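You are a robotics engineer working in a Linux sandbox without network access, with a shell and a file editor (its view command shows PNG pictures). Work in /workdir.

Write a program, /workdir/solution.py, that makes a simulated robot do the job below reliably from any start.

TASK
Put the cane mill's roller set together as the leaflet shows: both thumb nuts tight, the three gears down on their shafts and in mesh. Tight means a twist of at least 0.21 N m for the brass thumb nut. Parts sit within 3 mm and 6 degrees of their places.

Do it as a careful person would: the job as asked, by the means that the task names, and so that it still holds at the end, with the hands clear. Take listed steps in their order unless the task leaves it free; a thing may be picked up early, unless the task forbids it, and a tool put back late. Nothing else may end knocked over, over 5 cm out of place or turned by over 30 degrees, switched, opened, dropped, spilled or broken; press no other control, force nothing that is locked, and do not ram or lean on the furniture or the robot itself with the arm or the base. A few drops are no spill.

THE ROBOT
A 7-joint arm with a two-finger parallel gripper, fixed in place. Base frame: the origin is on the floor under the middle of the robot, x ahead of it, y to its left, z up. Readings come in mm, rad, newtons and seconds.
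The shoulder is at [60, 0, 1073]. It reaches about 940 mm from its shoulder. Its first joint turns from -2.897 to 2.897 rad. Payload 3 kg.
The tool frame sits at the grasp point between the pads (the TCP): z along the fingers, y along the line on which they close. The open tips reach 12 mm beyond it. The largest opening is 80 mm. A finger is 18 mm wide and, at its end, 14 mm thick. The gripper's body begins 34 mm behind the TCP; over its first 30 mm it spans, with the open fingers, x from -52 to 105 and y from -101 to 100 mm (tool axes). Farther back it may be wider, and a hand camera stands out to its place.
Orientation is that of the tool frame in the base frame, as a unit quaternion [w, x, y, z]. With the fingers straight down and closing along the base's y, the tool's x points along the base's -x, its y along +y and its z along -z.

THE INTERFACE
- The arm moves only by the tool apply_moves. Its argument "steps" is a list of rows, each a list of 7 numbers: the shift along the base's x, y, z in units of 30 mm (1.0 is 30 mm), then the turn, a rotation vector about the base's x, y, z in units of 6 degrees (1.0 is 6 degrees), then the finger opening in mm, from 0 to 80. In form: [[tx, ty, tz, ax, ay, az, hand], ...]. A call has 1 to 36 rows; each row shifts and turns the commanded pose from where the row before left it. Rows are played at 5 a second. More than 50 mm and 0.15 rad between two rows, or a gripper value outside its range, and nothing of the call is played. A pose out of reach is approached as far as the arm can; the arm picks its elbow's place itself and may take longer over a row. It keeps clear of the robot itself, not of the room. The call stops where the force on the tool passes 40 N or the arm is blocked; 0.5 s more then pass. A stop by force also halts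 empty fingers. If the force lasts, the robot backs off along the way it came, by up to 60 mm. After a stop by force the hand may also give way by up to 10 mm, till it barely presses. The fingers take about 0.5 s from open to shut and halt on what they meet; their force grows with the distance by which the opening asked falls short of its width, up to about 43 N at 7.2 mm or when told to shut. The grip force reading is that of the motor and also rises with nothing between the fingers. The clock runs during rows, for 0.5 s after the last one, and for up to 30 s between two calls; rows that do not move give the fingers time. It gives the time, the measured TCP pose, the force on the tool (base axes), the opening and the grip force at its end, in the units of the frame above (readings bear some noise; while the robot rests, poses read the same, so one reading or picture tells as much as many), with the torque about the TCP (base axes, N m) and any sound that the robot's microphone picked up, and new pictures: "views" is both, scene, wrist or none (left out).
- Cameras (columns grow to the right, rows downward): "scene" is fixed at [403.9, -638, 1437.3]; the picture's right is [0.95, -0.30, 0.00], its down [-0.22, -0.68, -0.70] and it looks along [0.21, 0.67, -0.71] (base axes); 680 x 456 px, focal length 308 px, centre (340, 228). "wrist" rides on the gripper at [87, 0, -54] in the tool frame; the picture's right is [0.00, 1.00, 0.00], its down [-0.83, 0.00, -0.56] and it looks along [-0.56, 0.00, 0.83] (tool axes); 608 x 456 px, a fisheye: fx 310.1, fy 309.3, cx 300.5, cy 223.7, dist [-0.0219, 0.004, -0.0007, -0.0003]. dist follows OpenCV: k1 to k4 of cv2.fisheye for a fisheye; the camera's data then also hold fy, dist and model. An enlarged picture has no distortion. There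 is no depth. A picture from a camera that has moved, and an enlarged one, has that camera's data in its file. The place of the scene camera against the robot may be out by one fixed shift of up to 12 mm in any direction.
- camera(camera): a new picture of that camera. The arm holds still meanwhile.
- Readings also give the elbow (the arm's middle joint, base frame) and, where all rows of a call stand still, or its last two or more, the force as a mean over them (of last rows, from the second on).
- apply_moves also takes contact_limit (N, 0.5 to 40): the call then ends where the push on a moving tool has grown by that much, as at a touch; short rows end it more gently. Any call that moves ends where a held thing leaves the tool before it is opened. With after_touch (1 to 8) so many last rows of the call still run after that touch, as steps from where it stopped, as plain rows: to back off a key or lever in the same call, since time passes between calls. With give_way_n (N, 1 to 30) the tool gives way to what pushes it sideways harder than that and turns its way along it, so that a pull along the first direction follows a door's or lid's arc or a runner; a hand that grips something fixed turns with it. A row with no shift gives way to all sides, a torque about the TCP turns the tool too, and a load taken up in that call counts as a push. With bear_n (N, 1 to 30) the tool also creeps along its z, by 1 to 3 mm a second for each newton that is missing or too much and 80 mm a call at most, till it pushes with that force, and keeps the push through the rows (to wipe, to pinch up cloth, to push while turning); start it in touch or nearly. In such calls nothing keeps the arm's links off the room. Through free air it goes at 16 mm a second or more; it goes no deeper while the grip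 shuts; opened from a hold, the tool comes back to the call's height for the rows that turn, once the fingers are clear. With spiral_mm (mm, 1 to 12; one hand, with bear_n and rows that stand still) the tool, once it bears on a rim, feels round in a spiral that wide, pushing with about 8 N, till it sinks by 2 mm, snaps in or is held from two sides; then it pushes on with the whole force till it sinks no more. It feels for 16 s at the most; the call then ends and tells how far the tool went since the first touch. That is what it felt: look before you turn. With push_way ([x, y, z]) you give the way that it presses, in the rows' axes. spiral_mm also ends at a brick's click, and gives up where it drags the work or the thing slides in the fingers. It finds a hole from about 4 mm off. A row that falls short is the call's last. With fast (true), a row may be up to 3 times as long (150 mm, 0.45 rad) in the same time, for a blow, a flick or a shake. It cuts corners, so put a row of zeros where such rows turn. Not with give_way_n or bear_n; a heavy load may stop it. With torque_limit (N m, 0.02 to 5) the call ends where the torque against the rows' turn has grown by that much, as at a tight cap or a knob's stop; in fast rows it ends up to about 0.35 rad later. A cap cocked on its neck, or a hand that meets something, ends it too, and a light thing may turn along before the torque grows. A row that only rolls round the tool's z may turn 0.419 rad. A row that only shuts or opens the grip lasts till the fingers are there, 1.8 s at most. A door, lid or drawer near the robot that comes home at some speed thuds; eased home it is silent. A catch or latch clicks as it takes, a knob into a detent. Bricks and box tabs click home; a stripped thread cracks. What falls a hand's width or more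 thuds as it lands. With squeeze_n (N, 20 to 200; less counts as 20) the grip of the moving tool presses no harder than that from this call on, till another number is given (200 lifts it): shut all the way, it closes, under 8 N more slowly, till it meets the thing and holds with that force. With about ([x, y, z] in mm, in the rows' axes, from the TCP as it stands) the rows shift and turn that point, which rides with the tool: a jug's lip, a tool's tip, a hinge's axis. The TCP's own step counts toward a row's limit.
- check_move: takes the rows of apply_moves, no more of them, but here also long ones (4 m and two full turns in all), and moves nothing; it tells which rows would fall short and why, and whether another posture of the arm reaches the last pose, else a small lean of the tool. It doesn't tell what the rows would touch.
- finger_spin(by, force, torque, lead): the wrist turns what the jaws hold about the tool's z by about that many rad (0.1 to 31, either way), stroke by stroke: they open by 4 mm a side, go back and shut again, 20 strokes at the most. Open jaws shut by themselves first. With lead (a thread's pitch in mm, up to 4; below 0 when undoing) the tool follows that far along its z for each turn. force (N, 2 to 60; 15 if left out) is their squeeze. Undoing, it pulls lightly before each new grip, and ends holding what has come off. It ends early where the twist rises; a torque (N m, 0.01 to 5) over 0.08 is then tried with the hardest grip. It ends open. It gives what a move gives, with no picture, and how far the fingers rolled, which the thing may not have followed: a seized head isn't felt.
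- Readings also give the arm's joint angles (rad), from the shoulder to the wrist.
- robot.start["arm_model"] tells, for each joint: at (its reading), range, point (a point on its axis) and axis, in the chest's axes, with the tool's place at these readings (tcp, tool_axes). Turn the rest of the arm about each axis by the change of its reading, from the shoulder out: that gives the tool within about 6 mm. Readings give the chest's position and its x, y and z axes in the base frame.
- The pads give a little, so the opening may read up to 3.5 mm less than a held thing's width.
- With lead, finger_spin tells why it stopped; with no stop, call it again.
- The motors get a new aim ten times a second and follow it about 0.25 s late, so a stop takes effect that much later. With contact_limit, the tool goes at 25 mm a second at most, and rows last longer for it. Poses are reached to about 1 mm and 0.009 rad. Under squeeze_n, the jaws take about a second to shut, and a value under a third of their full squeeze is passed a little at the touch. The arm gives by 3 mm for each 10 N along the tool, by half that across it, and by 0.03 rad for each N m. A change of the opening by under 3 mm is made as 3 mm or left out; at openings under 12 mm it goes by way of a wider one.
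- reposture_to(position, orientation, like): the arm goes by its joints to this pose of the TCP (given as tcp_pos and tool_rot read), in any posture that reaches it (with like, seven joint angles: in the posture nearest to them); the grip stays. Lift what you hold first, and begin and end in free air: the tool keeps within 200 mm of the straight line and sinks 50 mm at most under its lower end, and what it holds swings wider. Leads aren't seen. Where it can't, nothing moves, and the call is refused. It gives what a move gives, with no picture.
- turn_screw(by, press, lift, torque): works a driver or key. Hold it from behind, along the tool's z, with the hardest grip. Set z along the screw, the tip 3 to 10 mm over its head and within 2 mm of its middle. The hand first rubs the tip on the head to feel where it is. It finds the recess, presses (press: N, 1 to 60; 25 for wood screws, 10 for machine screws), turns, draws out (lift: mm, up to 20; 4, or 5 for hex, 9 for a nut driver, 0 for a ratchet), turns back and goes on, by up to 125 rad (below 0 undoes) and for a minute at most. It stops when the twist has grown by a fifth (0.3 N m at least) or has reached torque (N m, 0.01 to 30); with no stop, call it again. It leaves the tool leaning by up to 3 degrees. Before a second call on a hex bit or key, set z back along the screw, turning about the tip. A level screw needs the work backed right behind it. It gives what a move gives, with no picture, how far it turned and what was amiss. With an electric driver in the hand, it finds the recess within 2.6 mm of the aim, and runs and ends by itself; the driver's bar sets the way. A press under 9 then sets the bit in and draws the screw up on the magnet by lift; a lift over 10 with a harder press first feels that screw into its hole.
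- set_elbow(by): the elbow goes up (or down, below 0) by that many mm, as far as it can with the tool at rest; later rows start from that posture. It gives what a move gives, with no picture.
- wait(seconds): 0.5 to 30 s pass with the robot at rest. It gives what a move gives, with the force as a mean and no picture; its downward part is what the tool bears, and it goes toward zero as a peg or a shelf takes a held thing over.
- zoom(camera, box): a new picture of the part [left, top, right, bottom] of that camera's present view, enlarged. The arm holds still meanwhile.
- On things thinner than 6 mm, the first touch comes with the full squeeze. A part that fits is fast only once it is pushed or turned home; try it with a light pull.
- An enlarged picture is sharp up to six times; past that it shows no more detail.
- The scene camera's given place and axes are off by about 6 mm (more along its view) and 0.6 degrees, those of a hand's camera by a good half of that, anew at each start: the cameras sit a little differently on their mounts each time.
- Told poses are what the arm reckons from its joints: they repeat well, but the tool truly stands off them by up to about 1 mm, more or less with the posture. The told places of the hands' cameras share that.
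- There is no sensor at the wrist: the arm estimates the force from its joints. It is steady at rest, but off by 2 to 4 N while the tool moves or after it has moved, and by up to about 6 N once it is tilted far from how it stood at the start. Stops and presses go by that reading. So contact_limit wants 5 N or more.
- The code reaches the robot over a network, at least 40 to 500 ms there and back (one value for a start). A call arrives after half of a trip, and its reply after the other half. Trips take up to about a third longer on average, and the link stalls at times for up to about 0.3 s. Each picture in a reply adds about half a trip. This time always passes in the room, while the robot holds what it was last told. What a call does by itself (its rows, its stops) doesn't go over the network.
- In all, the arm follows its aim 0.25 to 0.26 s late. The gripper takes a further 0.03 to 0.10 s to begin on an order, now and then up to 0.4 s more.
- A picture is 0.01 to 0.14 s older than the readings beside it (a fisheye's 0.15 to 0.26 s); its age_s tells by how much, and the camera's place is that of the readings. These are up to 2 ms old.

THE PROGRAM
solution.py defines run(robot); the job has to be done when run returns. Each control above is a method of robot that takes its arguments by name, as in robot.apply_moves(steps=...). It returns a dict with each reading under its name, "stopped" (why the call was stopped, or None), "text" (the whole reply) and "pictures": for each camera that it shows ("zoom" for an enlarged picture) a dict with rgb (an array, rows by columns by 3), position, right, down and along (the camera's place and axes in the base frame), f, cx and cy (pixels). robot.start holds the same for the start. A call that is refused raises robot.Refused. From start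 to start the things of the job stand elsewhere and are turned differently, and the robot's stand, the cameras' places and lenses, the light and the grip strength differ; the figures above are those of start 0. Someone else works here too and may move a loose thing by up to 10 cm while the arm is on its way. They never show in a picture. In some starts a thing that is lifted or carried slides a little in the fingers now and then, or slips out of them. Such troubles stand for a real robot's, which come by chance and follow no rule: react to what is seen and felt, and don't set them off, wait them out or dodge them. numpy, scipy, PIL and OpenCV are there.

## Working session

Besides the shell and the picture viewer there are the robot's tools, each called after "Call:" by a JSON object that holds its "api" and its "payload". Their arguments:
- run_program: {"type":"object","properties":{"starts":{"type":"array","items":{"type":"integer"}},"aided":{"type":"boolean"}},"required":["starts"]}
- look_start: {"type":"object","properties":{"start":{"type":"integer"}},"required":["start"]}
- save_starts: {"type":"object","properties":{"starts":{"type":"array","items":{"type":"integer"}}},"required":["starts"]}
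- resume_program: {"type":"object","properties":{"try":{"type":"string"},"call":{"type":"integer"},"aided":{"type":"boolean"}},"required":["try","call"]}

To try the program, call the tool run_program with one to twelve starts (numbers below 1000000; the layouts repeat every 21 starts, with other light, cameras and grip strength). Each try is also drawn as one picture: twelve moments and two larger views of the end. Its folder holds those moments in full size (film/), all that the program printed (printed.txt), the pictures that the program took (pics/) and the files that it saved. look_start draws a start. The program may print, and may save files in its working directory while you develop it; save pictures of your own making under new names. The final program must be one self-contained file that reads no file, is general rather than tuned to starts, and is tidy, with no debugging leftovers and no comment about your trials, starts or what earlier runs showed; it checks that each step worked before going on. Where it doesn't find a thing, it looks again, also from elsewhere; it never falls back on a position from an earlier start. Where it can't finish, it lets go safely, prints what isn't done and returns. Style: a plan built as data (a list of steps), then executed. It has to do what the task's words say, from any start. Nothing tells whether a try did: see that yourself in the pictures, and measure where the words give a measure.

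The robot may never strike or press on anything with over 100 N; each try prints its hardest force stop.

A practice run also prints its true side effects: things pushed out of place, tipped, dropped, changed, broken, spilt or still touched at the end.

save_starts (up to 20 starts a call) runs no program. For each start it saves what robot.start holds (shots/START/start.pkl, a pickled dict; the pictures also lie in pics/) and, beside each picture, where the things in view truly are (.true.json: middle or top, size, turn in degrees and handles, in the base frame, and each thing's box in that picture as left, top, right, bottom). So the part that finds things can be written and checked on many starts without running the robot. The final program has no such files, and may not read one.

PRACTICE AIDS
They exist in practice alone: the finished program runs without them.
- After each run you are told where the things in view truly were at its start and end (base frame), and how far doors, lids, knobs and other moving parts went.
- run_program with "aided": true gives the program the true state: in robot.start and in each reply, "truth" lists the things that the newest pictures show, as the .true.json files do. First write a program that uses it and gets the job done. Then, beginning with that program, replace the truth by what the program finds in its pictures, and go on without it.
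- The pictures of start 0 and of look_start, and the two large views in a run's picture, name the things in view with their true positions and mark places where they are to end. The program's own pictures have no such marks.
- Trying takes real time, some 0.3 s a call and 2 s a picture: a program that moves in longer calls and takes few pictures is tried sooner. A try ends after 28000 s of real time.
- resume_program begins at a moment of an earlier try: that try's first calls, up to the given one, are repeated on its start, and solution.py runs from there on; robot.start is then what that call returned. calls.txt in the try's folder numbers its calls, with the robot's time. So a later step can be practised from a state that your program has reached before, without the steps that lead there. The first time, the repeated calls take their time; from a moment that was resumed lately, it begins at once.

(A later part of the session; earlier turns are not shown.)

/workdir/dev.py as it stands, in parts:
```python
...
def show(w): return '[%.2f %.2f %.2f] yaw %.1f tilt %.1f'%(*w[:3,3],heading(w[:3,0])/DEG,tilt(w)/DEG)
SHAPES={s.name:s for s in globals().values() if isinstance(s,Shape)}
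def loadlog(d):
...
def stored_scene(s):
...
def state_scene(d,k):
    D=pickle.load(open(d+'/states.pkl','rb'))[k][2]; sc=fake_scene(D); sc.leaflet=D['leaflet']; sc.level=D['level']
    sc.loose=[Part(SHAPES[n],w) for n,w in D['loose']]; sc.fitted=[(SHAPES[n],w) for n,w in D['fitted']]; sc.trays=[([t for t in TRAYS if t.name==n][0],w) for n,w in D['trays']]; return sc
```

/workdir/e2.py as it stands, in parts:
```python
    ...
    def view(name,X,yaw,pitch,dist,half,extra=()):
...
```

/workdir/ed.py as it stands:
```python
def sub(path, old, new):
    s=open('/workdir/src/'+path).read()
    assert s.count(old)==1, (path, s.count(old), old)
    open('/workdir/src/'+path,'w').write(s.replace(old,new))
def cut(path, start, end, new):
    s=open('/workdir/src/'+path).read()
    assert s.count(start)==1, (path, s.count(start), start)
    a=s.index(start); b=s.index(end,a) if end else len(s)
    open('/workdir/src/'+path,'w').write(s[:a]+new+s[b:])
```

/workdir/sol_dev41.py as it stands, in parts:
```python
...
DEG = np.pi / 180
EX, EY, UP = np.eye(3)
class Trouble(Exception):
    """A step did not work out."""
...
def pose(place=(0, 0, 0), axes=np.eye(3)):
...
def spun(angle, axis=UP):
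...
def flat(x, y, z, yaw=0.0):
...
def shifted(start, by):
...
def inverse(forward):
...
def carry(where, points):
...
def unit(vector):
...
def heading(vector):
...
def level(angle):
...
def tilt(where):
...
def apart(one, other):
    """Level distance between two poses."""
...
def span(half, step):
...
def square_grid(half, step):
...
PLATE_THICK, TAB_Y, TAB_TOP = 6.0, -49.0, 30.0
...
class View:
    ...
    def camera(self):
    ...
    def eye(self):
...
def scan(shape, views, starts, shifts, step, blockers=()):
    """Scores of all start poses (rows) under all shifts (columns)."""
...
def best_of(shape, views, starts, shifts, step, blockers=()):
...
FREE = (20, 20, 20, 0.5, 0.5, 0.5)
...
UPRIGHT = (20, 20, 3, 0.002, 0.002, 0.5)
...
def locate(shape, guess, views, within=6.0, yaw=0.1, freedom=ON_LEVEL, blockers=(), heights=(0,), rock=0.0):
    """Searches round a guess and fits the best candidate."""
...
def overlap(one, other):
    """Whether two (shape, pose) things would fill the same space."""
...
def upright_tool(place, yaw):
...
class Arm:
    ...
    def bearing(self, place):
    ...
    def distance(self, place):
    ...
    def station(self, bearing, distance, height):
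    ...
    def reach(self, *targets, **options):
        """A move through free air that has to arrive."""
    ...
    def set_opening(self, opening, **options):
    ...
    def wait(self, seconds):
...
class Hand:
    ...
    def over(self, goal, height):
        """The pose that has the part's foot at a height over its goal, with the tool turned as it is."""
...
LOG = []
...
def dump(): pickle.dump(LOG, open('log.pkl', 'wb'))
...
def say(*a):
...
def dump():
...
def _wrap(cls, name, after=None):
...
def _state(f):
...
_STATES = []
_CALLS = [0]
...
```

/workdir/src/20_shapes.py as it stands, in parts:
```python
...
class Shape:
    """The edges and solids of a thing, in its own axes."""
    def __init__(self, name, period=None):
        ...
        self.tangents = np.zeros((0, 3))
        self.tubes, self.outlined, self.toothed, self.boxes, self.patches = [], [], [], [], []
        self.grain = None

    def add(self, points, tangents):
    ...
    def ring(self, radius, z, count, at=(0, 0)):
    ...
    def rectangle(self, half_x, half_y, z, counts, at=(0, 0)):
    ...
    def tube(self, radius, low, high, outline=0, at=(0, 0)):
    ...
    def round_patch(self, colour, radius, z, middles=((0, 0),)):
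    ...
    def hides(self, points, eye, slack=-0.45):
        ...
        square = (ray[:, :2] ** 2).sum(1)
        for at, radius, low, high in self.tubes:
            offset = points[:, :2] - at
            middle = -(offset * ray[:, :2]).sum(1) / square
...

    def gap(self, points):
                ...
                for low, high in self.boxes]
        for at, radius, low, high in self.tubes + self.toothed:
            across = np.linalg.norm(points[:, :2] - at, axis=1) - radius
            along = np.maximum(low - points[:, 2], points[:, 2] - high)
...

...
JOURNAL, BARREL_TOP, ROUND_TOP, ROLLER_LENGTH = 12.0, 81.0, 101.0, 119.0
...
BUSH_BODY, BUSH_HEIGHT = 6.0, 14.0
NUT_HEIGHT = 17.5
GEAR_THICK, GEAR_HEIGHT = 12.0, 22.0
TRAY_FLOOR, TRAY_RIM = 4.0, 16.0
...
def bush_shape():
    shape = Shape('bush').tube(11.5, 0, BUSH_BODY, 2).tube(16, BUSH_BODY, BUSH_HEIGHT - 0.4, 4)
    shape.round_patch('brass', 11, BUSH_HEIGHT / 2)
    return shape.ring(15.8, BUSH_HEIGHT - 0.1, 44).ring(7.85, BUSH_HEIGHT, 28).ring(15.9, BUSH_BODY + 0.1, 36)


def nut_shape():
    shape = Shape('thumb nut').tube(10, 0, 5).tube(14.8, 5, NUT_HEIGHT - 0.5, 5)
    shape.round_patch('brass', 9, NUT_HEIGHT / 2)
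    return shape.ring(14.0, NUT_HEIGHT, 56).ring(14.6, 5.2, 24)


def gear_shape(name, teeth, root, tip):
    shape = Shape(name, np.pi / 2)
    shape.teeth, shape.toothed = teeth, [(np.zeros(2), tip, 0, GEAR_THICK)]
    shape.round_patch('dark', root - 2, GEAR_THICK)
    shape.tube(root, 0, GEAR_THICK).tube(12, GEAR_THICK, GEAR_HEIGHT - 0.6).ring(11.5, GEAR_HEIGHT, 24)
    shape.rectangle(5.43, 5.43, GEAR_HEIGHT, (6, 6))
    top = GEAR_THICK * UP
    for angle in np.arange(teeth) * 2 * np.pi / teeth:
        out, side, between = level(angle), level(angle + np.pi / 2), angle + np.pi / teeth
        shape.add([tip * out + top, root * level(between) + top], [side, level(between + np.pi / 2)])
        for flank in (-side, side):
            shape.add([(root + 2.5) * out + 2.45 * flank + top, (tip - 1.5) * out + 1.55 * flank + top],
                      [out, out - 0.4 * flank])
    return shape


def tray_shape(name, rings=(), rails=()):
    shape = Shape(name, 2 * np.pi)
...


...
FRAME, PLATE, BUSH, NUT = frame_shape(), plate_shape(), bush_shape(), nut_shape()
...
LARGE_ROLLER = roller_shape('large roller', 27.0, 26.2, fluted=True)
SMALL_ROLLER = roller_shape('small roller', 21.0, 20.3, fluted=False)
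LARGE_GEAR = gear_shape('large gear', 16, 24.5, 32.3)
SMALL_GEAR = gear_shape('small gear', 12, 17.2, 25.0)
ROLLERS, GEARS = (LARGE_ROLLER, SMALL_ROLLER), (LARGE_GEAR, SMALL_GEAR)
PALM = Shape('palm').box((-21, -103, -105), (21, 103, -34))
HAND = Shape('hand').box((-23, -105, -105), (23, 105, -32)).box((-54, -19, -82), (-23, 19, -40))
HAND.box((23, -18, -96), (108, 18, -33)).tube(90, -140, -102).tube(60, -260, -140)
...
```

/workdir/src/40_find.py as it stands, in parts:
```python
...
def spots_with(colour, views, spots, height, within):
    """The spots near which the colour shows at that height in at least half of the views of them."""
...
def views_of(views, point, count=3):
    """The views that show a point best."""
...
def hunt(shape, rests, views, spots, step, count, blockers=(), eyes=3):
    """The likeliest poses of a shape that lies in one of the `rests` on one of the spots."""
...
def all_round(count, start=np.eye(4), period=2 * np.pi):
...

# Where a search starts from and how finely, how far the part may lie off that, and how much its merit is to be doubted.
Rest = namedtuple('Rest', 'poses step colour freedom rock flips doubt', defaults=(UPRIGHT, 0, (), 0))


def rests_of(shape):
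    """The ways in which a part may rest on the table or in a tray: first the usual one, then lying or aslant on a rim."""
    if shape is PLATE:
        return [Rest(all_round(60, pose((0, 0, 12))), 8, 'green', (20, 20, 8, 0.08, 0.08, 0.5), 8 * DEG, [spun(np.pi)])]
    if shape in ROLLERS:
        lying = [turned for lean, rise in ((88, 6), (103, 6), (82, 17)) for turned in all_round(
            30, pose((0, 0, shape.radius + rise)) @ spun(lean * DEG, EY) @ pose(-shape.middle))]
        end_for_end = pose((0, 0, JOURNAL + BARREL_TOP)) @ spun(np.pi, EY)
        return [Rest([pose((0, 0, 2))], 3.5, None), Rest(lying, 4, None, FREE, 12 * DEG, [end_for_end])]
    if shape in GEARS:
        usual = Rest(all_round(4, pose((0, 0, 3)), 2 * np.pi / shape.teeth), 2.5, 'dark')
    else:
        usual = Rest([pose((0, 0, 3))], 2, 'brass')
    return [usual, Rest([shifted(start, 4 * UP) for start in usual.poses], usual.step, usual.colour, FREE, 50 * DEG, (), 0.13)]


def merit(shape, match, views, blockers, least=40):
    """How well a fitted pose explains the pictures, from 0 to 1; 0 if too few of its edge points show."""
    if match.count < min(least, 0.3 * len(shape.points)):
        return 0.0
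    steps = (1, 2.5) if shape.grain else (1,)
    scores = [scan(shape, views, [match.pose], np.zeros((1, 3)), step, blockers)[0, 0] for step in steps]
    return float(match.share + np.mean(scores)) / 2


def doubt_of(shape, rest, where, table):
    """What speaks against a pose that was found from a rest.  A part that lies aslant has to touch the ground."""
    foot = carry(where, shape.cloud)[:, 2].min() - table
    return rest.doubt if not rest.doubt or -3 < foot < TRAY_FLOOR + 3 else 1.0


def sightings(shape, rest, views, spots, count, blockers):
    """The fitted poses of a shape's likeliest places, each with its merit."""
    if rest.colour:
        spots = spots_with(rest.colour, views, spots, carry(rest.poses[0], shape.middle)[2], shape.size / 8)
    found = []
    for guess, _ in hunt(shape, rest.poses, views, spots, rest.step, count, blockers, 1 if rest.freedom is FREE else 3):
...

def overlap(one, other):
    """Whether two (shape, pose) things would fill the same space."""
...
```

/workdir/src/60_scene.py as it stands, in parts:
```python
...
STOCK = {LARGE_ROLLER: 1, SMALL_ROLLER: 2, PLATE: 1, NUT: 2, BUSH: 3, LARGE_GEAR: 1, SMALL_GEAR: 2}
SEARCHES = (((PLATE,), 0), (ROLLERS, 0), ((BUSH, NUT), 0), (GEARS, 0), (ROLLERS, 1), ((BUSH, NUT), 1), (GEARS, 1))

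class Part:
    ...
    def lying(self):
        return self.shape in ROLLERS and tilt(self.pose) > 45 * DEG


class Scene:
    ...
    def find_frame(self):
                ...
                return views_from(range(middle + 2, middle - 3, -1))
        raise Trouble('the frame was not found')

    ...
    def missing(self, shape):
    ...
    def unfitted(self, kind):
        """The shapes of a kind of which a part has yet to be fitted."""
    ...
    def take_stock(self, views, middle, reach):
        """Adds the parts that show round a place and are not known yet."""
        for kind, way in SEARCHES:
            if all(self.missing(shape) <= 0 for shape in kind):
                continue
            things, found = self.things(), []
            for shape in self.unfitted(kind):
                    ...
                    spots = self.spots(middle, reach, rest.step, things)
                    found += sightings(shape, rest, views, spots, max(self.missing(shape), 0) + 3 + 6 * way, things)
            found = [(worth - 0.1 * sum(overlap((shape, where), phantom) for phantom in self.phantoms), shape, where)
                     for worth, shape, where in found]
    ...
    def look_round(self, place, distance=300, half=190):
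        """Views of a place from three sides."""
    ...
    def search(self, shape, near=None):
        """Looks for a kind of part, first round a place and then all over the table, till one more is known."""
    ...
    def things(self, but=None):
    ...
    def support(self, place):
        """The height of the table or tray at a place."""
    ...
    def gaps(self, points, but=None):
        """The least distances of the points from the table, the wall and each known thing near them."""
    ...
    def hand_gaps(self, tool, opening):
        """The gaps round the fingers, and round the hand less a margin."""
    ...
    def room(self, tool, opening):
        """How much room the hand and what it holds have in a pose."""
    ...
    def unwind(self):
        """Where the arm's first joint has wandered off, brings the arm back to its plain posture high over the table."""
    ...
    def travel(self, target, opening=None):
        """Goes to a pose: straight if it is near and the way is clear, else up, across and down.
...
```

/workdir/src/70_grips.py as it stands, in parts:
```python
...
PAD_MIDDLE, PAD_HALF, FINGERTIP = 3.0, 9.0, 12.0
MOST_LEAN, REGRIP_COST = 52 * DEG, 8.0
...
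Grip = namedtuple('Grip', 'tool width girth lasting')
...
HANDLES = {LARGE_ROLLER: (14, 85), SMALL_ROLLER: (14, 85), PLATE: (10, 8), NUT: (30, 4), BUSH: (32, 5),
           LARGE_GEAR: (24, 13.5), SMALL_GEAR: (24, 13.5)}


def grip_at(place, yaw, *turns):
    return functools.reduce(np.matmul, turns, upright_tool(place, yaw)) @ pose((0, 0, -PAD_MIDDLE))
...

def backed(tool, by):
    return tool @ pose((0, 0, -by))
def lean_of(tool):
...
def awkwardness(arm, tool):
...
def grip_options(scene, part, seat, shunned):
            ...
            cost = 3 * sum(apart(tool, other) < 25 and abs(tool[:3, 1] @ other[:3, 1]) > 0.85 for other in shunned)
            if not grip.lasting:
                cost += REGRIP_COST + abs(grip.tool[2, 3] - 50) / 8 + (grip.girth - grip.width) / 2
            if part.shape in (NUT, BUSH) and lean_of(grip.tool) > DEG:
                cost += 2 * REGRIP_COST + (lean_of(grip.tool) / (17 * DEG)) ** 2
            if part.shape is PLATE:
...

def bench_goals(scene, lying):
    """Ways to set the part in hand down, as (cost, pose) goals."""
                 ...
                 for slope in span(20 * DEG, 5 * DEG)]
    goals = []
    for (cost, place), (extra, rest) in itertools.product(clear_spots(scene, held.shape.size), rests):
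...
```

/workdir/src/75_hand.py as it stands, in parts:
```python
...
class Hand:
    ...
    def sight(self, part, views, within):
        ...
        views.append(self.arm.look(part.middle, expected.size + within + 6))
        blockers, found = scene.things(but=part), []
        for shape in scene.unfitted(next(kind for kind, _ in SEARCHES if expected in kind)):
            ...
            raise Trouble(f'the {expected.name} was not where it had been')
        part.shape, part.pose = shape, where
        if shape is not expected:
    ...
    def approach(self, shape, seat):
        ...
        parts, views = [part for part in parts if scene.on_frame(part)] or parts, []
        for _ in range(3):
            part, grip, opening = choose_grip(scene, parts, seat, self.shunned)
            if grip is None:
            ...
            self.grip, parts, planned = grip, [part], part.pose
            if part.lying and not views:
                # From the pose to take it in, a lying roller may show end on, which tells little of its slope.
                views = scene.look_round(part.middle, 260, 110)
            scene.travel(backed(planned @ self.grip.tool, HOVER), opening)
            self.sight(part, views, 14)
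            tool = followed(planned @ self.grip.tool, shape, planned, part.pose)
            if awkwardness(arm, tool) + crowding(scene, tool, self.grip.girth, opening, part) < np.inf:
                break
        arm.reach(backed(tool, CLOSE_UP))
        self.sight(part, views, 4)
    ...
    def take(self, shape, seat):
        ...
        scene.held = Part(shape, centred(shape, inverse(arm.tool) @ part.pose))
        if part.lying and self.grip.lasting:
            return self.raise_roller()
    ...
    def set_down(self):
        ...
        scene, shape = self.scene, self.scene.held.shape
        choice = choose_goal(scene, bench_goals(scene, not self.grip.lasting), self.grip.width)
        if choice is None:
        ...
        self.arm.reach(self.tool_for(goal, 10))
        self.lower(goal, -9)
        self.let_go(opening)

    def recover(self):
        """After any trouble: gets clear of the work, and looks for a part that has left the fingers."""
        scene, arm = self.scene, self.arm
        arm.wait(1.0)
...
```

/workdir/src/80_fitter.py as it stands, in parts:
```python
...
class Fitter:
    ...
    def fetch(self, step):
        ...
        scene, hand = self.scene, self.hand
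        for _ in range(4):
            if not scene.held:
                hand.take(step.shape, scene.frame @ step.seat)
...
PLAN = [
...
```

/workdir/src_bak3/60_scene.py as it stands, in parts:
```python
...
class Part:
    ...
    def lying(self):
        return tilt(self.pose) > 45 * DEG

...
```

```bash
cd /workdir; export OMP_NUM_THREADS=1 OPENBLAS_NUM_THREADS=1; python3 - <<'E'
from ed import *
f='20_shapes.py'
sub(f,"self.tubes, self.outlined, self.toothed, self.boxes, self.patches = [], [], [], [], []","self.tubes, self.outlined, self.boxes, self.patches = [], [], [], []")
sub(f,"""        for at, radius, low, high in self.tubes + self.toothed:
            across""","""        for at, radius, low, high in self.tubes:
            across""")
sub(f,"""        for at, radius, low, high in self.tubes + self.toothed:
            rim""","""        for at, radius, low, high in self.tubes:
            rim""")
sub(f,"""    shape.round_patch('brass', 11, BUSH_HEIGHT / 2)
""","""    shape.round_patch('brass', 11, BUSH_HEIGHT / 2).ring(11.2, 0, 32).ring(7.85, 0, 24)
""")
sub(f,"""    shape.round_patch('brass', 9, NUT_HEIGHT / 2)
""","""    shape.round_patch('brass', 9, NUT_HEIGHT / 2).ring(9.7, 0, 28).ring(4.1, 0, 14)
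""")
cut(f,"def gear_shape","def tray_shape",'''def gear_shape(name, teeth, root, tip):
    shape = Shape(name, np.pi / 2).tube(tip, 0, GEAR_THICK).tube(12, GEAR_THICK, GEAR_HEIGHT - 0.6)
    shape.teeth, shape.radius = teeth, tip
    shape.round_patch('dark', root - 2, GEAR_THICK).ring(11.5, GEAR_HEIGHT, 24)
    shape.rectangle(5.43, 5.43, GEAR_HEIGHT, (6, 6)).rectangle(5.43, 5.43, 0, (6, 6))
    for face, angle in itertools.product((0 * UP, GEAR_THICK * UP), np.arange(teeth) * 2 * np.pi / teeth):
        out, side, between = level(angle), level(angle + np.pi / 2), angle + np.pi / teeth
        shape.add([tip * out + face, root * level(between) + face], [side, level(between + np.pi / 2)])
        for flank in (-side, side):
            shape.add([(root + 2.5) * out + 2.45 * flank + face, (tip - 1.5) * out + 1.55 * flank + face],
                      [out, out - 0.4 * flank])
    return shape


''')
f='40_find.py'
cut(f,"# Where a search starts from","def overlap",'''# Where a search starts from and how finely, how far the part may lie off that, and how much its merit is to be doubted.
Rest = namedtuple('Rest', 'poses step colour freedom rock doubt', defaults=(UPRIGHT, 0, 0))


def tipped(shape, angle, height, ways=1):
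    """Poses of a shape that is tipped over by an angle, in so many directions, with its lowest point at a height."""
    turns = all_round(4, period=2 * np.pi / shape.teeth) if shape in GEARS else [np.eye(4)]
    start = spun(angle * DEG, EY) @ pose(-shape.middle)
    start = shifted(start, (height - carry(start, shape.cloud)[:, 2].min()) * UP)
    return [way @ turned for way in all_round(ways, start) for turned in turns]


@functools.cache
def rests_of(shape):
    """The ways in which a part may rest on the table or in a tray: first the usual one, then aslant or tipped over."""
    if shape is PLATE:
        return [Rest(all_round(60, pose((0, 0, 12))), 8, 'green', (20, 20, 8, 0.08, 0.08, 0.5), 8 * DEG)]
    if shape in ROLLERS:
        lying = [turned for lean, rise in ((88, 6), (103, 6), (82, 17)) for turned in all_round(
            30, pose((0, 0, shape.radius + rise)) @ spun(lean * DEG, EY) @ pose(-shape.middle))]
        return [Rest([pose((0, 0, 2))], 3.5, None), Rest(lying, 4, None, FREE, 12 * DEG)]
    step, colour = (2.5, 'dark') if shape in GEARS else (2, 'brass')
    return [Rest(tipped(shape, 0, 3), step, colour),
            Rest(tipped(shape, 180, 3), step, colour, doubt=0.02),
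            Rest(tipped(shape, 0, 7) + tipped(shape, 180, 7), step, colour, FREE, 36 * DEG, 0.13),
            Rest([start for angle in (55, 90, 125) for start in tipped(shape, angle, 3, 12)], step, colour, FREE, 24 * DEG, 0.13)]


def reversals(shape, where):
    """A pose, and the pose end for end if the shape then looks much the same."""
    if shape is PLATE:
        return [where, where @ spun(np.pi)]
    if shape in ROLLERS and tilt(where) > 45 * DEG:
        return [where, where @ pose((0, 0, JOURNAL + BARREL_TOP)) @ spun(np.pi, EY)]
    return [where]


def merit(shape, match, views, blockers, least=30):
    """How well a fitted pose explains the pictures, from 0 to 1; 0 if too few of its edge points show."""
    if match.count < least:
        return 0.0
    steps = (1, 2.5) if shape.grain else (1,)
    scores = [scan(shape, views, [match.pose], np.zeros((1, 3)), step, blockers)[0, 0] for step in steps]
    return float(match.share + np.mean(scores)) / 2


def doubt_of(shape, rest, where, views, table):
    """What speaks against an unusual pose.  It has to touch the ground, and edge on it would fit any two lines."""
    foot = carry(where, shape.cloud)[:, 2].min() - table
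    facing = max(abs(unit(view.eye - where[:3, 3]) @ where[:3, 2]) for view in views)
    return rest.doubt if not rest.doubt or -3 < foot < TRAY_FLOOR + 3 and facing > 0.3 else 1.0


def sightings(shape, rest, views, spots, count, blockers):
    """The fitted poses of a shape's likeliest places, each with its merit."""
    if rest.colour:
        spots = spots_with(rest.colour, views, spots, carry(rest.poses[0], shape.middle)[2], shape.size / 8)
    found = []
    for guess, _ in hunt(shape, rest.poses, views, spots, rest.step, count, blockers, 1 if rest.freedom is FREE else 3):
        seen = views_of(views, carry(guess, shape.middle))
        for start in reversals(shape, guess):
            match = locate(shape, start, seen, rest.step * (3.5 if rest.rock else 2), 0.1 if shape is PLATE else np.pi,
                           rest.freedom, blockers, rock=rest.rock)
            doubt = doubt_of(shape, rest, match.pose, seen, spots[0, 2])
            found.append((merit(shape, match, seen, blockers) - doubt, shape, match.pose))
    return found


def readings(shape, last, views, within, blockers, table):
    """The fitted poses of a shape near the pose that it had last, each with its merit in the newest view.

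    A small part may have come to rest in any of its ways.
    """
    rests, middle = rests_of(shape), carry(last, shape.middle)
    starts = [(rests[-1 if tilt(last) > 45 * DEG else 0], last)]
    if rests[0].colour and shape is not PLATE:
        starts = [(rests[2]._replace(rock=12 * DEG), last)]
        for rest in rests:
            poses = [shifted(start, middle - carry(start, shape.middle)) for start in rest.poses]
            starts.append((rest, best_of(shape, views, poses, square_grid(within, 2), 2.5, blockers)[0]))
    found = []
    for rest, start in starts:
        match = locate(shape, start, views, within, 0.15 if shape is PLATE else np.pi, rest.freedom, blockers,
                       rock=rest.rock * (1 if rest.doubt else 0.5))
        doubt = doubt_of(shape, rest, match.pose, views, table)
        found.append((merit(shape, match, views[-1:], blockers) - doubt, shape, match.pose))
    return found


''')
E
cat > c44.py <<'E'
"replay small-part sights: c44.py rundir..."
from dev import *
import re,time
for d in sys.argv[1:]:
    V=loadlog(d); k=-1; n=0
    for l in open(d+'/log.txt'):
        if '=====' in l: k+=1
        m=re.match(r't\d+ v(\d+) sight (bush|thumb nut|\w+ gear) \[(.*?)\] yaw (\S+) tilt (\S+) m(.*)',l)
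        if not m: continue
        n+=1
        sh=SHAPES[m[2]]; p=np.array(m[3].split(),float); v=V[int(m[1])]; sc=state_scene(d,k)
        first=np.linalg.norm(v.tool[:3,3]-p)>58
        if not first and n%4: continue
        w=flat(*p,float(m[4])*DEG)
        part=min(sc.loose,key=lambda q:apart(q.pose,w)); part=part if apart(part.pose,w)<20 else None
        B=sc.things(but=part); t=time.process_time(); F=[]
        for s in (GEARS if sh in GEARS else (BUSH,NUT)):
            F.append(readings(s,shifted(w,(1.5,-1,0)),[v],14 if first else 4,B,sc.level))
        if F[1][0][1] is sh: F.reverse()
        best=max(F[0]+F[1],key=lambda f:f[0])
        print(d[-3:],m[1],m[2][:7],'old',m[6],'|',' | '.join(' '.join('%.2f'%max(f[0],0) for f in G) for G in F),'->',best[1].name[:7],'dz%.1f tilt%.0f'%(carry(best[2],best[1].cloud)[:,2].min()-sc.support(p),tilt(best[2])/DEG),'%.1fs'%(time.process_time()-t),flush=True)
E
(python3 c44.py runs/043_start351 > /tmp/a.txt &  python3 c44.py runs/043_start345 > /tmp/b.txt; wait); cat /tmp/a.txt /tmp/b.txt
```

```text
351 84 thumb n old 0.73,0.68 | 0.00 0.75 0.46 0.63 0.58 | 0.00 0.55 0.40 0.00 0.00 -> thumb n dz0.1 tilt0 0.8s
351 92 thumb n old 0.73,0.71 | 0.63 0.75 0.00 0.52 0.60 | 0.00 0.54 0.48 0.00 0.00 -> thumb n dz0.2 tilt0 0.7s
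351 93 thumb n old 0.76,0.76 | 0.67 0.81 0.54 0.67 0.53 | 0.53 0.60 0.49 0.53 0.00 -> thumb n dz-0.4 tilt0 0.4s
351 100 bush old 0.89,0.89 | 0.77 0.90 0.00 0.77 0.55 | 0.00 0.87 0.40 0.00 0.00 -> bush dz0.7 tilt0 0.7s
351 109 bush old 0.91,0.90 | 0.77 0.90 0.00 0.77 0.52 | 0.00 0.88 0.40 0.00 0.28 -> bush dz0.8 tilt0 0.7s
351 110 bush old 0.90,0.90 | 0.77 0.90 0.00 0.77 0.49 | 0.74 0.86 0.38 0.00 0.54 -> bush dz0.8 tilt0 0.4s
351 115 bush old 0.89,0.90 | 0.76 0.91 0.00 0.76 0.51 | 0.00 0.86 0.37 0.00 0.53 -> bush dz0.2 tilt0 0.7s
351 124 bush old 0.82,0.82 | 0.68 0.81 0.84 0.68 0.00 | 0.67 0.83 0.53 0.64 0.00 -> bush dz0.3 tilt180 0.7s
351 125 bush old 0.76,0.75 | 0.65 0.76 0.85 0.65 0.00 | 0.69 0.73 0.57 0.58 0.64 -> bush dz0.4 tilt180 0.4s
351 131 bush old 0.82,0.84 | 0.00 0.80 0.00 0.00 0.00 | 0.00 0.65 0.00 0.00 0.00 -> bush dz108.2 tilt0 0.9s
345 67 thumb n old 0.75,0.60 | 0.65 0.75 0.42 0.50 0.49 | 0.00 0.51 0.00 0.00 0.00 -> thumb n dz-0.3 tilt0 0.7s
345 75 thumb n old 0.77,0.67 | 0.63 0.76 0.53 0.51 0.50 | 0.00 0.61 0.42 0.49 0.00 -> thumb n dz-0.4 tilt0 0.7s
345 76 thumb n old 0.78,0.81 | 0.72 0.78 0.50 0.69 0.53 | 0.43 0.58 0.41 0.39 0.00 -> thumb n dz-0.4 tilt0 0.4s
345 79 thumb n old 0.76,0.71 | 0.58 0.76 0.00 0.56 0.53 | 0.00 0.54 0.42 0.00 0.00 -> thumb n dz-0.3 tilt0 0.7s
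345 87 bush old 0.91,0.91 | 0.79 0.90 0.00 0.78 0.51 | 0.00 0.89 0.00 0.00 0.00 -> bush dz0.6 tilt0 0.7s
345 88 bush old 0.91,0.91 | 0.79 0.90 0.46 0.79 0.44 | 0.00 0.88 0.37 0.00 0.49 -> bush dz0.6 tilt0 0.4s
345 95 bush old 0.91,0.91 | 0.78 0.91 0.00 0.78 0.50 | 0.00 0.84 0.00 0.00 0.00 -> bush dz0.6 tilt0 0.7s
345 103 bush old 0.90,0.89 | 0.74 0.90 0.00 0.76 0.49 | 0.00 0.61 0.42 0.50 0.00 -> bush dz0.4 tilt0 0.8s
345 104 bush old 0.88,0.88 | 0.75 0.89 0.51 0.75 0.47 | 0.73 0.88 0.40 0.00 0.53 -> bush dz0.4 tilt0 0.5s
345 111 large g old 0.38,0.37 | 0.74 0.87 0.26 0.74 0.00 | 0.00 0.31 0.37 0.00 0.00 -> large g dz-0.4 tilt0 1.7s
```

```bash
cd /workdir; export OMP_NUM_THREADS=1 OPENBLAS_NUM_THREADS=1; python3 - <<'E'
from ed import *
f='60_scene.py'
sub(f,"SEARCHES = (((PLATE,), 0), (ROLLERS, 0), ((BUSH, NUT), 0), (GEARS, 0), (ROLLERS, 1), ((BUSH, NUT), 1), (GEARS, 1))",
"KINDS = ((PLATE,), ROLLERS, (BUSH, NUT), GEARS)")
sub(f,"return self.shape in ROLLERS and tilt(self.pose) > 45 * DEG","return tilt(self.pose) > 45 * DEG")
sub(f,"""        for kind, way in SEARCHES:
            if all(self.missing(shape) <= 0 for shape in kind):
                continue
""","""        for way, kind in itertools.product(range(4), KINDS):
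            if way >= len(rests_of(kind[0])) or all(self.missing(shape) <= 0 for shape in kind):
                continue
""")
sub(f,"max(self.missing(shape), 0) + 3 + 6 * way, things)","max(self.missing(shape), 0) + (9 if rest.rock else 3), things)")
sub(f,"worth - 0.1 * sum(overlap((shape, where), phantom) for phantom in self.phantoms), shape, where)","worth - 0.05 * sum(overlap((shape, where), phantom) for phantom in self.phantoms) ** 2, shape, where)")
f='70_grips.py'
cut(f,"@functools.cache\ndef grips_of","def backed",'''def pad_reach(pitch):
    """How far a pitched pad reaches below its middle."""
    return PAD_HALF * (abs(np.cos(pitch)) + abs(np.sin(pitch)))


@functools.cache
def grips_of(shape, lying):
    width, floor = HANDLES[shape]
    at = (0, TAB_Y) if shape is PLATE else (0, 0)
    yaws = (0, np.pi) if shape is PLATE else np.arange(36) * 10 * DEG
    if lying and shape in ROLLERS:
        barrel = 2 * shape.radius
        places = [(floor + 11.5, 0, width)] + [(height, skew, barrel) for height in (50, 38, 26) for skew in span(0.35, 0.35)]
        return [Grip(grip_at((*at, height), yaw, spun(side * np.pi / 2, EY), spun(skew), spun(pitch, EY)), across,
                     across / np.cos(skew) + PAD_HALF * abs(np.tan(skew)), height > floor)
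                for height, skew, across in places for yaw in yaws for side in (-1, 1) for pitch in span(50 * DEG, 7 * DEG)]
    pitches = span(np.pi, 4 * DEG) if lying else span(50 * DEG, 5 * DEG)
    places = [(floor + pad_reach(pitch), pitch, width) for pitch in pitches]
    if lying:
        top, widest = shape.points[:, 2].max(), 2 * shape.radius if shape in GEARS else width
        places += [(top - 1.2 - pad_reach(pitch), pitch, widest) for pitch in pitches]
    return [Grip(grip_at((*at, height), yaw, spun(pitch, EY)), across, across, not lying)
            for height, pitch, across in places for yaw in yaws]


''')
sub(f,"""            if not grip.lasting:
                cost += REGRIP_COST + abs(grip.tool[2, 3] - 50) / 8 + (grip.girth - grip.width) / 2
            if part.shape in (NUT, BUSH) and lean_of(grip.tool) > DEG:
""","""            if not grip.lasting and part.shape in ROLLERS:
                cost += REGRIP_COST + abs(grip.tool[2, 3] - 50) / 8 + (grip.girth - grip.width) / 2
            elif not grip.lasting:
                cost += 2 * REGRIP_COST + lean_of(grip.tool) / (2 * DEG)
            elif part.shape in (NUT, BUSH) and lean_of(grip.tool) > DEG:
""")
cut(f,"def bench_goals","    goals = []",'''def bench_slopes(shape, lasting):
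    """How far a part may be tipped toward the hand when it is let go, as (cost, degrees).

    A small part that was tipped over is set down nearly upright, or else on its side, to be righted from there.
    """
    if lasting:
        return [(0, 0)]
    if shape in ROLLERS:
        return [(abs(slope) / 3, 90 + slope) for slope in span(20, 5)]
    return [(slope / 3, slope) for slope in range(0, 40, 6)] + [
        (slope - 60, slope) for slope in range(90, 97 if shape in GEARS else 106, 3)]


def bench_goals(scene, lasting):
    """Ways to set the part in hand down, as (cost, pose) goals."""
    held = scene.held
    facing = spun(np.pi - heading(-held.pose[2, :3])) @ pose(-held.shape.middle)
    rests = [(cost, spun(slope * DEG, EY) @ facing) for cost, slope in bench_slopes(held.shape, lasting)]
''')
f='75_hand.py'
cut(f,"        blockers, found = scene.things(but=part), []","        part.shape, part.pose = shape, where",'''        blockers, ground = scene.things(but=part), scene.support(part.middle)
        found = [reading for shape in scene.unfitted(next(kind for kind in KINDS if expected in kind))
                 for reading in readings(shape, part.pose, views, within, blockers, scene.level)]

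        def likelihood(worth, shape, where):
            """A bush has all the outline of a nut, and a bore besides.  Upside down, both fit an upright one set too low."""
            too_low = tilt(where) < 1 * DEG and where[2, 3] < ground - 3
            return worth + 0.04 * (shape is expected) + 0.08 * (shape is BUSH) - 0.1 * too_low

        worth, shape, where = max(found, key=lambda reading: likelihood(*reading))
        if worth < (0.4 if expected in ROLLERS else 0.49):
            scene.doubt(part)
            raise Trouble(f'the {expected.name} was not where it had been')
''')
sub(f,"""        for _ in range(3):
            part, grip, opening = choose_grip""","""        for _ in range(4):
            part, grip, opening = choose_grip""")
sub(f,"""            if part.lying and not views:
                # From the pose to take it in, a lying roller may show end on, which tells little of its slope.
                views = scene.look_round(part.middle, 260, 110)
""","""            if tilt(planned) > 10 * DEG and shape is not PLATE and len(views) < 3:
                # From the pose to take it in, a part that is not upright may show end on or edge on.
                views = scene.look_round(part.middle, 140 + 2 * shape.size, shape.size + 45)
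""")
sub(f,"""            if awkwardness(arm, tool) + crowding(scene, tool, self.grip.girth, opening, part) < np.inf:
                break
""","""            as_planned = shape in ROLLERS or part.pose[:3, 2] @ planned[:3, 2] > np.cos(8 * DEG)
            if as_planned and awkwardness(arm, tool) + crowding(scene, tool, self.grip.girth, opening, part) < np.inf:
                break
""")
sub(f,"        if part.lying and self.grip.lasting:","        if part.lying and self.grip.lasting and shape in ROLLERS:")
sub(f,"bench_goals(scene, not self.grip.lasting)","bench_goals(scene, self.grip.lasting)")
sub(f,"""        self.lower(goal, -9)
        self.let_go(opening)

    def recover""","""        self.lower(goal, -9)
        part = self.let_go(opening)
        if not part.lying and shape is not PLATE:
            part.pose = flat(*part.middle[:2], scene.support(part.middle))

    def recover""")
E
sed -n '/def bench_slopes/,$p' src/70_grips.py; grep -n "SEARCHES" src/*.py x_*.py
```

```text
def bench_slopes(shape, lasting):
    """How far a part may be tipped toward the hand when it is let go, as (cost, degrees).

    A small part that was tipped over is set down nearly upright, or else on its side, to be righted from there.
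    """
    if lasting:
        return [(0, 0)]
    if shape in ROLLERS:
        return [(abs(slope) / 3, 90 + slope) for slope in span(20, 5)]
    return [(slope / 3, slope) for slope in range(0, 40, 6)] + [
        (slope - 60, slope) for slope in range(90, 97 if shape in GEARS else 106, 3)]


def bench_goals(scene, lasting):
    """Ways to set the part in hand down, as (cost, pose) goals."""
    held = scene.held
    facing = spun(np.pi - heading(-held.pose[2, :3])) @ pose(-held.shape.middle)
    rests = [(cost, spun(slope * DEG, EY) @ facing) for cost, slope in bench_slopes(held.shape, lasting)]
    goals = []
    for (cost, place), (extra, rest) in itertools.product(clear_spots(scene, held.shape.size), rests):
        for turned in all_round(12, rest):
            goal = shifted(turned, place - carry(rest, held.shape.cloud)[:, 2].min() * UP)
            if scene.gaps(carry(shifted(goal, 7 * UP), held.shape.cloud)).min() > 5:
                goals += [(cost + extra + lift, shifted(goal, lift * UP)) for lift in (0, 6)]
    return goals
```

```bash
cd /workdir; export OMP_NUM_THREADS=1 OPENBLAS_NUM_THREADS=1; python3 - <<'E'
from ed import *
sub('70_grips.py',"""    if lasting:
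        return [(0, 0)]
    if shape in ROLLERS:
        return [(abs(slope) / 3, 90 + slope) for slope in span(20, 5)]
    return [(slope / 3, slope) for slope in range(0, 40, 6)] + [
        (slope - 60, slope) for slope in range(90, 97 if shape in GEARS else 106, 3)]
""","""    if shape in SMALL_PARTS:
        return [(slope / 3, slope) for slope in range(0, 40, 6)] + [
            (slope - 60, slope) for slope in range(90, 97 if shape in GEARS else 106, 3)]
    return [(0, 0)] if lasting else [(abs(slope) / 3, 90 + slope) for slope in span(20, 5)]
""")
sub('20_shapes.py',"ROLLERS, GEARS = (LARGE_ROLLER, SMALL_ROLLER), (LARGE_GEAR, SMALL_GEAR)\n","ROLLERS, GEARS = (LARGE_ROLLER, SMALL_ROLLER), (LARGE_GEAR, SMALL_GEAR)\nSMALL_PARTS = (BUSH, NUT, *GEARS)\n")
sub('40_find.py',"""    rests, middle = rests_of(shape), carry(last, shape.middle)
    starts = [(rests[-1 if tilt(last) > 45 * DEG else 0], last)]
    if rests[0].colour and shape is not PLATE:
        starts = [(rests[2]._replace(rock=12 * DEG), last)]
        for rest in rests:
            poses = [shifted(start, middle - carry(start, shape.middle)) for start in rest.poses]
""","""    rests = rests_of(shape)
    starts = [(rests[-1 if tilt(last) > 45 * DEG else 0], last)]
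    if shape in SMALL_PARTS:
        starts = [(rests[-1]._replace(rock=12 * DEG), last)]
        spot = np.r_[carry(last, shape.middle)[:2], carry(last, shape.cloud)[:, 2].min() - 3]
        for rest in rests:
            poses = [shifted(start, spot) for start in rest.poses]
""")
sub('75_hand.py',"""        if not part.lying and shape is not PLATE:
""","""        if shape in SMALL_PARTS and not part.lying:
""")
E
cat > x_toss.py <<'E'

# ---- dev: puts small parts into odd poses and practises righting them
import random
def _things(robot, shape):
    t = robot.camera(camera='scene').get('truth') or []
    if isinstance(t, dict): t = t.get('things') or [x for v in t.values() for x in (v.get('things', []) if isinstance(v, dict) else v if isinstance(v, list) else [])]
    return [x for x in t if isinstance(x, dict) and shape.name.split('thumb ')[-1] in x['name']]
_cg = choose_grip
_F = dict(only=False, pitch=None)
def choose_grip(scene, parts, seat, shunned):
    if _F['only']: parts = [p for p in parts if not hasattr(p, 'orig')] or parts
    return _cg(scene, parts, seat, shunned)
_go = grip_options
def grip_options(scene, part, seat, shunned):
    for cost, tool, w, g in _go(scene, part, seat, shunned):
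        if _F['pitch'] and not part.lying: cost = 0.3 * abs(np.arcsin(g.tool[2, 0]) / DEG - _F['pitch'])
        yield cost, tool, w, g
_cgoal = choose_goal
def choose_goal(scene, goals, width):
    r = _cgoal(scene, goals, width)
    if r: say('   goal tilt %.0f lift %.0f lean %.0f' % (tilt(r[0]) / DEG, carry(r[0], scene.held.shape.cloud)[:, 2].min() - scene.support(r[0][:3, 3]), lean_of(r[0] @ inverse(scene.held.pose)) / DEG))
    return r
_wrap(Hand, 'let_go', lambda s, r, *a: 'truth %s' % [(t['centre'], t['tilt']) for t in _things(s.arm.robot, r.shape) if np.linalg.norm(np.subtract(t['centre'], r.middle)) < 90])
def _new(robot, shape, sc):
    known = [p.middle for p in sc.loose if p.shape is shape and hasattr(p, 'orig')]
    return [t for t in _things(robot, shape) if all(np.linalg.norm(t['centre'] - k) > 14 for k in known)]
def _run(robot):
    random.seed(int(robot.start['tcp_pos'][0] * 10))
    f = Fitter(robot); sc, arm, hand = f.scene, f.arm, f.hand
    f.carry_out(PLAN[0]); t0 = time.time()
    kinds = [BUSH, NUT, SMALL_GEAR, BUSH, LARGE_GEAR, NUT]; k = random.randrange(6); lost = set(); tosses = 0
    while time.time() - t0 < 1700 and len(LOG) < 420 and len(lost) < 4:
        shape = kinds[k % 6]
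        if shape in lost: k += 1; continue
        try:
            sc.unwind(); _F.update(only=False, pitch=40)
            for p in sc.loose: p.orig = 1
            hand.take(shape, sc.frame)
            _F.update(only=True, pitch=None)
            trays = [w for _, w in sc.trays if arm.distance(w[:3, 3]) < 760]
            place = clear_spots(sc, 40)[0][1] if not trays or random.random() < 0.5 else carry(min(trays, key=lambda w: apart(w, arm.tool)), (random.uniform(-110, 110), random.uniform(-130, 0), 4))
            for h in (75, 90, 105, 130, 170, 220):
                c = [upright_tool(place + h * UP, arm.bearing(place) + y * DEG) @ spun(a * DEG, EY) for y in (0, 45, -45, 90, 135, 180, -90) for a in (-52, 52)]
                c = [t for t in c if t[2, 0] < 0 and awkwardness(arm, t @ spun(-np.sign(1) * 0.0, EY)) < 99 and sc.room(t, 50) > 8]
                if c: break
            if not c: hand.set_down(); k += 1; continue
            sc.travel(random.choice(c)); w = arm.tool @ sc.held.pose
            arm.set_opening(hand.grip.width + 14); arm.wait(2.0); sc.held = None
            arm.reach(shifted(arm.aim, 60 * UP))
            T = _new(robot, shape, sc); tosses += 1
            say('t%d' % arm.reply['clock'], 'TOSS', shape.name, show(w), '->', [(t['centre'], t['tilt']) for t in T])
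            if len(T) == 1 and T[0]['tilt'] < 3 and T[0]['centre'][2] > 740:
                sc.loose.append(Part(shape, flat(*T[0]['centre'][:2], T[0]['centre'][2] - shape.middle[2]))); k += tosses % 3 == 0; continue
        except Trouble as e:
            say('toss trouble', e); k += 1
            try:
                hand.recover()
                if sc.held: hand.set_down()
            except Trouble: lost.add(shape)
            continue
        k += 1
        _STATES.append(('toss', _CALLS[0], _state(f))); pickle.dump(_STATES, open('states.pkl', 'wb'))
        for attempt in range(4):
            try:
                if attempt: hand.recover()
                if not sc.held and not any(p.shape is shape and not hasattr(p, 'orig') for p in sc.loose):
                    if attempt > 1: raise Trouble('not found')
                    sc.search(shape, w[:3, 3])
                    if not any(p.shape is shape and not hasattr(p, 'orig') for p in sc.loose): raise Trouble('not found')
                for n in range(5):
                    if not sc.held: hand.take(shape, sc.frame)
                    good = hand.grip.lasting and lean_of(sc.held.pose) < (3 if shape in (NUT, BUSH) else 30) * DEG
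                    hand.set_down()
                    if good: break
                T = _new(robot, shape, sc)
                say('RESULT', shape.name, good, 'takes', n + 1, 'attempt', attempt, [(t['centre'], t['tilt']) for t in T], 'state', len(_STATES) - 1); break
            except Trouble as e: say('   attempt failed:', e)
        else:
            say('RESULT', shape.name, 'FAILED', [(t['centre'], t['tilt']) for t in _new(robot, shape, sc)], 'state', len(_STATES) - 1); lost.add(shape)
            try:
                hand.recover()
                if sc.held: hand.set_down()
            except Trouble: break
        dump()
    f.leave()
E
cat > c45.py <<'E'
"planner check for tipped parts"
from dev import *
import time
sc=stored_scene(2); sc.arm.tool=sc.arm.aim=sc.arm.station(0,500,950)
place=clear_spots(sc,30)[0][1]; print(place)
for sh in SMALL_PARTS:
    w=shifted(tipped(sh,180,0)[0],place); out=[]
    for n in range(3):
        p=Part(sh,w); sc.loose.append(p); t=time.time()
        _,g,op=choose_grip(sc,[p],sc.frame,[]); sc.loose.remove(p)
        if g is None: out.append('NOGRIP'); break
        sc.held=Part(sh,inverse(g.tool)); r=choose_goal(sc,bench_goals(sc,g.lasting),g.width); sc.held=None
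        if r is None: out.append('NOGOAL'); break
        out.append('lean%.0f phi%.0f h%.1f w%.0f -> tilt%.0f lift%.0f lean%.0f (%.1fs)'%(lean_of(w@g.tool)/DEG,lean_of(g.tool)/DEG,g.tool[2,3],g.width,tilt(r[0])/DEG,carry(r[0],sh.cloud)[:,2].min()-sc.support(r[0][:3,3]),lean_of(r[0]@g.tool)/DEG,time.time()-t))
        if tilt(r[0])<45*DEG: break
        w=shifted(spun(heading(r[0][:3,2]))@tipped(sh,90,0)[0],np.r_[r[0][:2,3],sc.support(r[0][:3,3])])
    print(sh.name,out)
E
python3 c45.py
```

```text
[423.89 278.67 740.87]
bush ['NOGOAL']
thumb nut ['NOGOAL']
large gear ['NOGRIP']
small gear ['NOGRIP']
```

```bash
cd /workdir; export OMP_NUM_THREADS=1 OPENBLAS_NUM_THREADS=1; python3 - <<'E'
from dev import *
sc=stored_scene(2); sc.arm.tool=sc.arm.aim=sc.arm.station(0,500,950)
place=clear_spots(sc,30)[0][1]; print(place,sc.level)
for sh in (BUSH,SMALL_GEAR):
    w=shifted(tipped(sh,180,0)[0],place); p=Part(sh,w); sc.loose.append(p)
    O=list(grip_options(sc,p,sc.frame,[])); print(len(O))
    seen=set()
    for c,t,wd,g in sorted(O,key=lambda o:o[0]+awkwardness(sc.arm,o[1])):
        k=(round(lean_of(g.tool)/DEG),round(g.tool[2,3]),t[2,0]>0)
        if k in seen: continue
        seen.add(k); print(k,wd,round(c,1),round(awkwardness(sc.arm,t),1),sc.hand_gaps(t,wd+14),crowding(sc,t,wd,wd+14,p))
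        if len(seen)>13: break
    sc.loose.remove(p)
E
```

```text
[423.89 278.67 740.87] 740.8702230732223
1912
(128, 16, np.True_) 32 80.0 6.6 [-16.67 789.8   54.99   7.01  28.33  30.66 -22.11 727.43 148.27   2.83  11.5   13.35  -2.    -2.  ] inf
(128, -2, np.True_) 32 80.0 6.6 [  0.8  789.8   55.75   7.01  29.68  34.05  -4.65 727.43 156.15  16.01  20.46  24.03  -0.19  10.82] inf
(128, 16, np.False_) 32 80.0 7.5 [-16.67 827.24   7.01  36.13  38.4  -68.97 839.97  35.94  15.9   -2.    13.35  -2.    -2.  ] inf
(128, -2, np.False_) 32 80.0 7.5 [  0.8  827.24   7.01  38.8   45.24 -51.51 839.96  45.49  22.7   -2.    24.03  -2.    -2.  ] inf
(132, 16, np.True_) 32 82.0 6.0 [-16.82 785.27   7.02  31.3   34.99 -17.47 714.57 173.08   2.09  24.52  13.    -2.    -2.  ] inf
(132, -2, np.True_) 32 82.0 6.0 [  0.8  785.26  60.52   7.    35.11  39.71   0.15 714.57 181.03  15.3   35.6   24.57   2.81  13.79] inf
(132, 16, np.False_) 32 82.0 6.0 [-16.82 793.92   7.02  23.7   26.15 -62.28 737.32   8.74  13.    -2.    -2.  ] inf
(132, -2, np.False_) 32 82.0 6.0 [  0.8  793.91   7.    25.47  30.84 -44.66 737.32  18.59  24.57   2.85  13.86] inf
(136, 16, np.True_) 32 84.0 5.5 [-16.85 785.62   7.    30.93  34.9  -12.71 715.64 188.23   8.54  23.52  12.92  -2.    -0.98] inf
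(136, -2, np.True_) 32 84.0 5.5 [  0.8  785.62  62.25   7.    35.26  40.24   4.95 715.63 196.19  22.51  35.48  25.14   5.7   16.68] 5.648558835631579
(136, 16, np.False_) 32 84.0 5.5 [-16.85 793.78   7.    23.89  26.41 -55.25 737.06   8.67  12.92  -2.    -0.91] inf
(136, -2, np.False_) 32 84.0 5.5 [  0.8  793.77   7.    25.86  31.72 -37.6  737.06  19.45  25.14   5.74  16.74] inf
(140, 15, np.True_) 32 86.0 5.0 [-16.76 786.02   7.    30.57  34.81  -7.85 716.82 203.98  14.93  22.61  12.55  -2.     1.9 ] inf
(140, -2, np.True_) 32 86.0 5.0 [  0.8  786.02  64.17   7.01  35.41  40.32   9.71 716.82 211.9   29.95  35.32  25.7    8.49  19.46] 5.407999999999858
1912
(128, 24, np.True_) 24 80.0 6.6 [-17.37 793.62  57.9    0.    32.42  34.76 -22.81 727.27 148.12   2.74  11.06  -0.54  -2.    -2.  ] inf
(128, 6, np.True_) 50.0 80.0 6.6 [  0.6  780.67  49.73  49.71   7.    20.92  26.19  -4.85 727.26 156.23  15.92  20.32   8.52  -0.39  10.62] inf
(128, 24, np.False_) 24 80.0 7.5 [-17.37 827.41   0.    36.6   38.72 -69.67 839.8   35.84  16.05  -2.    -0.54  -2.    -2.  ] inf
(128, 6, np.False_) 50.0 80.0 7.5 [  0.6  826.31   7.    38.24  44.7  -51.71 839.8   45.55  22.7   -2.     8.52  -2.    -2.  ] inf
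(132, 24, np.True_) 24 82.0 6.0 [-17.52 788.96   0.    35.25  38.74 -18.17 714.41 172.96   1.7   24.1   -0.7   -2.    -2.  ] inf
(132, 6, np.True_) 50.0 82.0 6.0 [  0.6  776.41  57.38   7.    26.8   31.98  -0.05 714.4  181.12  15.03  35.46   9.55   2.59  13.59] inf
(132, 24, np.False_) 24 82.0 6.0 [-17.52 797.74   0.    27.84  30.21 -62.98 737.16   8.67  -0.7   -2.    -2.  ] inf
(132, 6, np.False_) 50.0 82.0 6.0 [  0.6  784.79  48.94   7.    16.85  23.58 -44.86 737.15  18.68   9.55   2.65  13.66] inf
(136, 24, np.True_) 24 84.0 5.5 [-17.55 789.32   0.    34.87  38.58 -13.41 715.47 188.07   7.82  23.06  -2.    -2.    -1.68] inf
(136, 6, np.True_) 50.0 84.0 5.5 [  0.6  776.77  59.2    7.    27.03  32.24   4.75 715.47 196.27  22.24  35.34  10.37   5.49  16.48] inf
(136, 24, np.False_) 24 84.0 5.5 [-17.55 797.6    0.    27.99  30.49 -55.95 736.9    8.46  -2.    -2.    -1.61] inf
(136, 6, np.False_) 50.0 84.0 5.5 [  0.6  784.65  49.03   7.    17.39  24.68 -37.8  736.89  19.5   10.37   5.54  16.54] inf
(140, 24, np.True_) 24 86.0 5.0 [-17.46 789.72   0.    34.48  38.42  -8.55 716.66 203.85  14.25  22.11  -1.37  -2.     1.2 ] inf
(140, 6, np.True_) 50.0 86.0 5.0 [  0.6  777.17  61.21   7.    27.25  32.     9.51 716.65 211.99  29.69  35.17  10.95   8.28  19.26] inf
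```

```bash
cd /workdir; export OMP_NUM_THREADS=1 OPENBLAS_NUM_THREADS=1; python3 - <<'E'
from ed import *
f='70_grips.py'
cut(f,"    pitches = span(np.pi, 4 * DEG) if lying","def backed",'''    places = [(floor + pad_reach(pitch), pitch, width) for pitch in span((90 if lying else 50) * DEG, 5 * DEG)]
    if lying:
        widest = 2 * shape.radius if shape in GEARS else width
        places += [(UNDERHAND - pad_reach(pitch), np.pi + pitch, widest) for pitch in span(88 * DEG, 4 * DEG)]
    return [Grip(grip_at((*at, height), yaw, spun(pitch, EY)), across, across, not lying)
            for height, pitch, across in places for yaw in yaws]


''')
sub(f,"           LARGE_GEAR: (24, 13.5), SMALL_GEAR: (24, 13.5)}\n","           LARGE_GEAR: (24, 13.5), SMALL_GEAR: (24, 13.5)}\n# How far past its foot the pads reach when a part is taken from below.\nUNDERHAND = 12.6\n")
cut(f,"def bench_slopes",None,'''def bench_slopes(shape, lasting):
    """How a part may be let go, as (cost, degrees by which it is tipped toward the hand, mm over the table).

    A small part that was tipped over is set down nearly upright, or else on its side, to be righted from there.
    """
    if shape in SMALL_PARTS:
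        return [(slope / 3, slope, lift) for slope in range(0, 40, 6) for lift in (0, 6)] + [
            (2 * slope - 150, slope, lift) for slope in range(90, 104, 3) for lift in range(0, 25, 6)]
    slopes = [(0, 0)] if lasting else [(abs(slope) / 3, 90 + slope) for slope in span(20, 5)]
    return [(cost, slope, lift) for cost, slope in slopes for lift in (0, 6)]


def bench_goals(scene, lasting):
    """Ways to set the part in hand down, as (cost, pose) goals."""
    held, goals = scene.held, []
    facing = spun(np.pi - heading(-held.pose[2, :3])) @ pose(-held.shape.middle)
    for (cost, place), (extra, slope, lift) in itertools.product(clear_spots(scene, held.shape.size),
                                                                 bench_slopes(held.shape, lasting)):
        rest = spun(slope * DEG, EY) @ facing
        for turned in all_round(12, rest):
            goal = shifted(turned, place + (lift - carry(rest, held.shape.cloud)[:, 2].min()) * UP)
            if scene.gaps(carry(shifted(goal, 7 * UP), held.shape.cloud)).min() > 5:
                goals.append((cost + extra + lift, goal))
    return goals
''')
sub('75_hand.py',"""        self.lower(goal, -9)
        part =""","""        self.lower(goal, -min(9, scene.hand_gaps(self.tool_for(goal), opening).min()))
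        part =""")
E
python3 c45.py
```

```text
[423.89 278.67 740.87]
bush ['lean44 phi136 h-2.3 w32 -> tilt102 lift18 lean34 (10.0s)', 'lean45 phi45 h19.8 w32 -> tilt24 lift-0 lean21 (2.5s)']
thumb nut ['lean48 phi132 h-2.1 w30 -> tilt102 lift6 lean30 (7.2s)', 'lean45 phi45 h18.8 w30 -> tilt24 lift0 lean21 (2.6s)']
large gear ['lean48 phi132 h-2.1 w65 -> tilt99 lift0 lean33 (3.1s)', 'lean51 phi40 h28.5 w24 -> tilt12 lift0 lean28 (2.0s)']
small gear ['lean48 phi132 h-2.1 w50 -> tilt102 lift0 lean30 (4.6s)', 'lean50 phi40 h28.5 w24 -> tilt12 lift0 lean28 (1.8s)']
```

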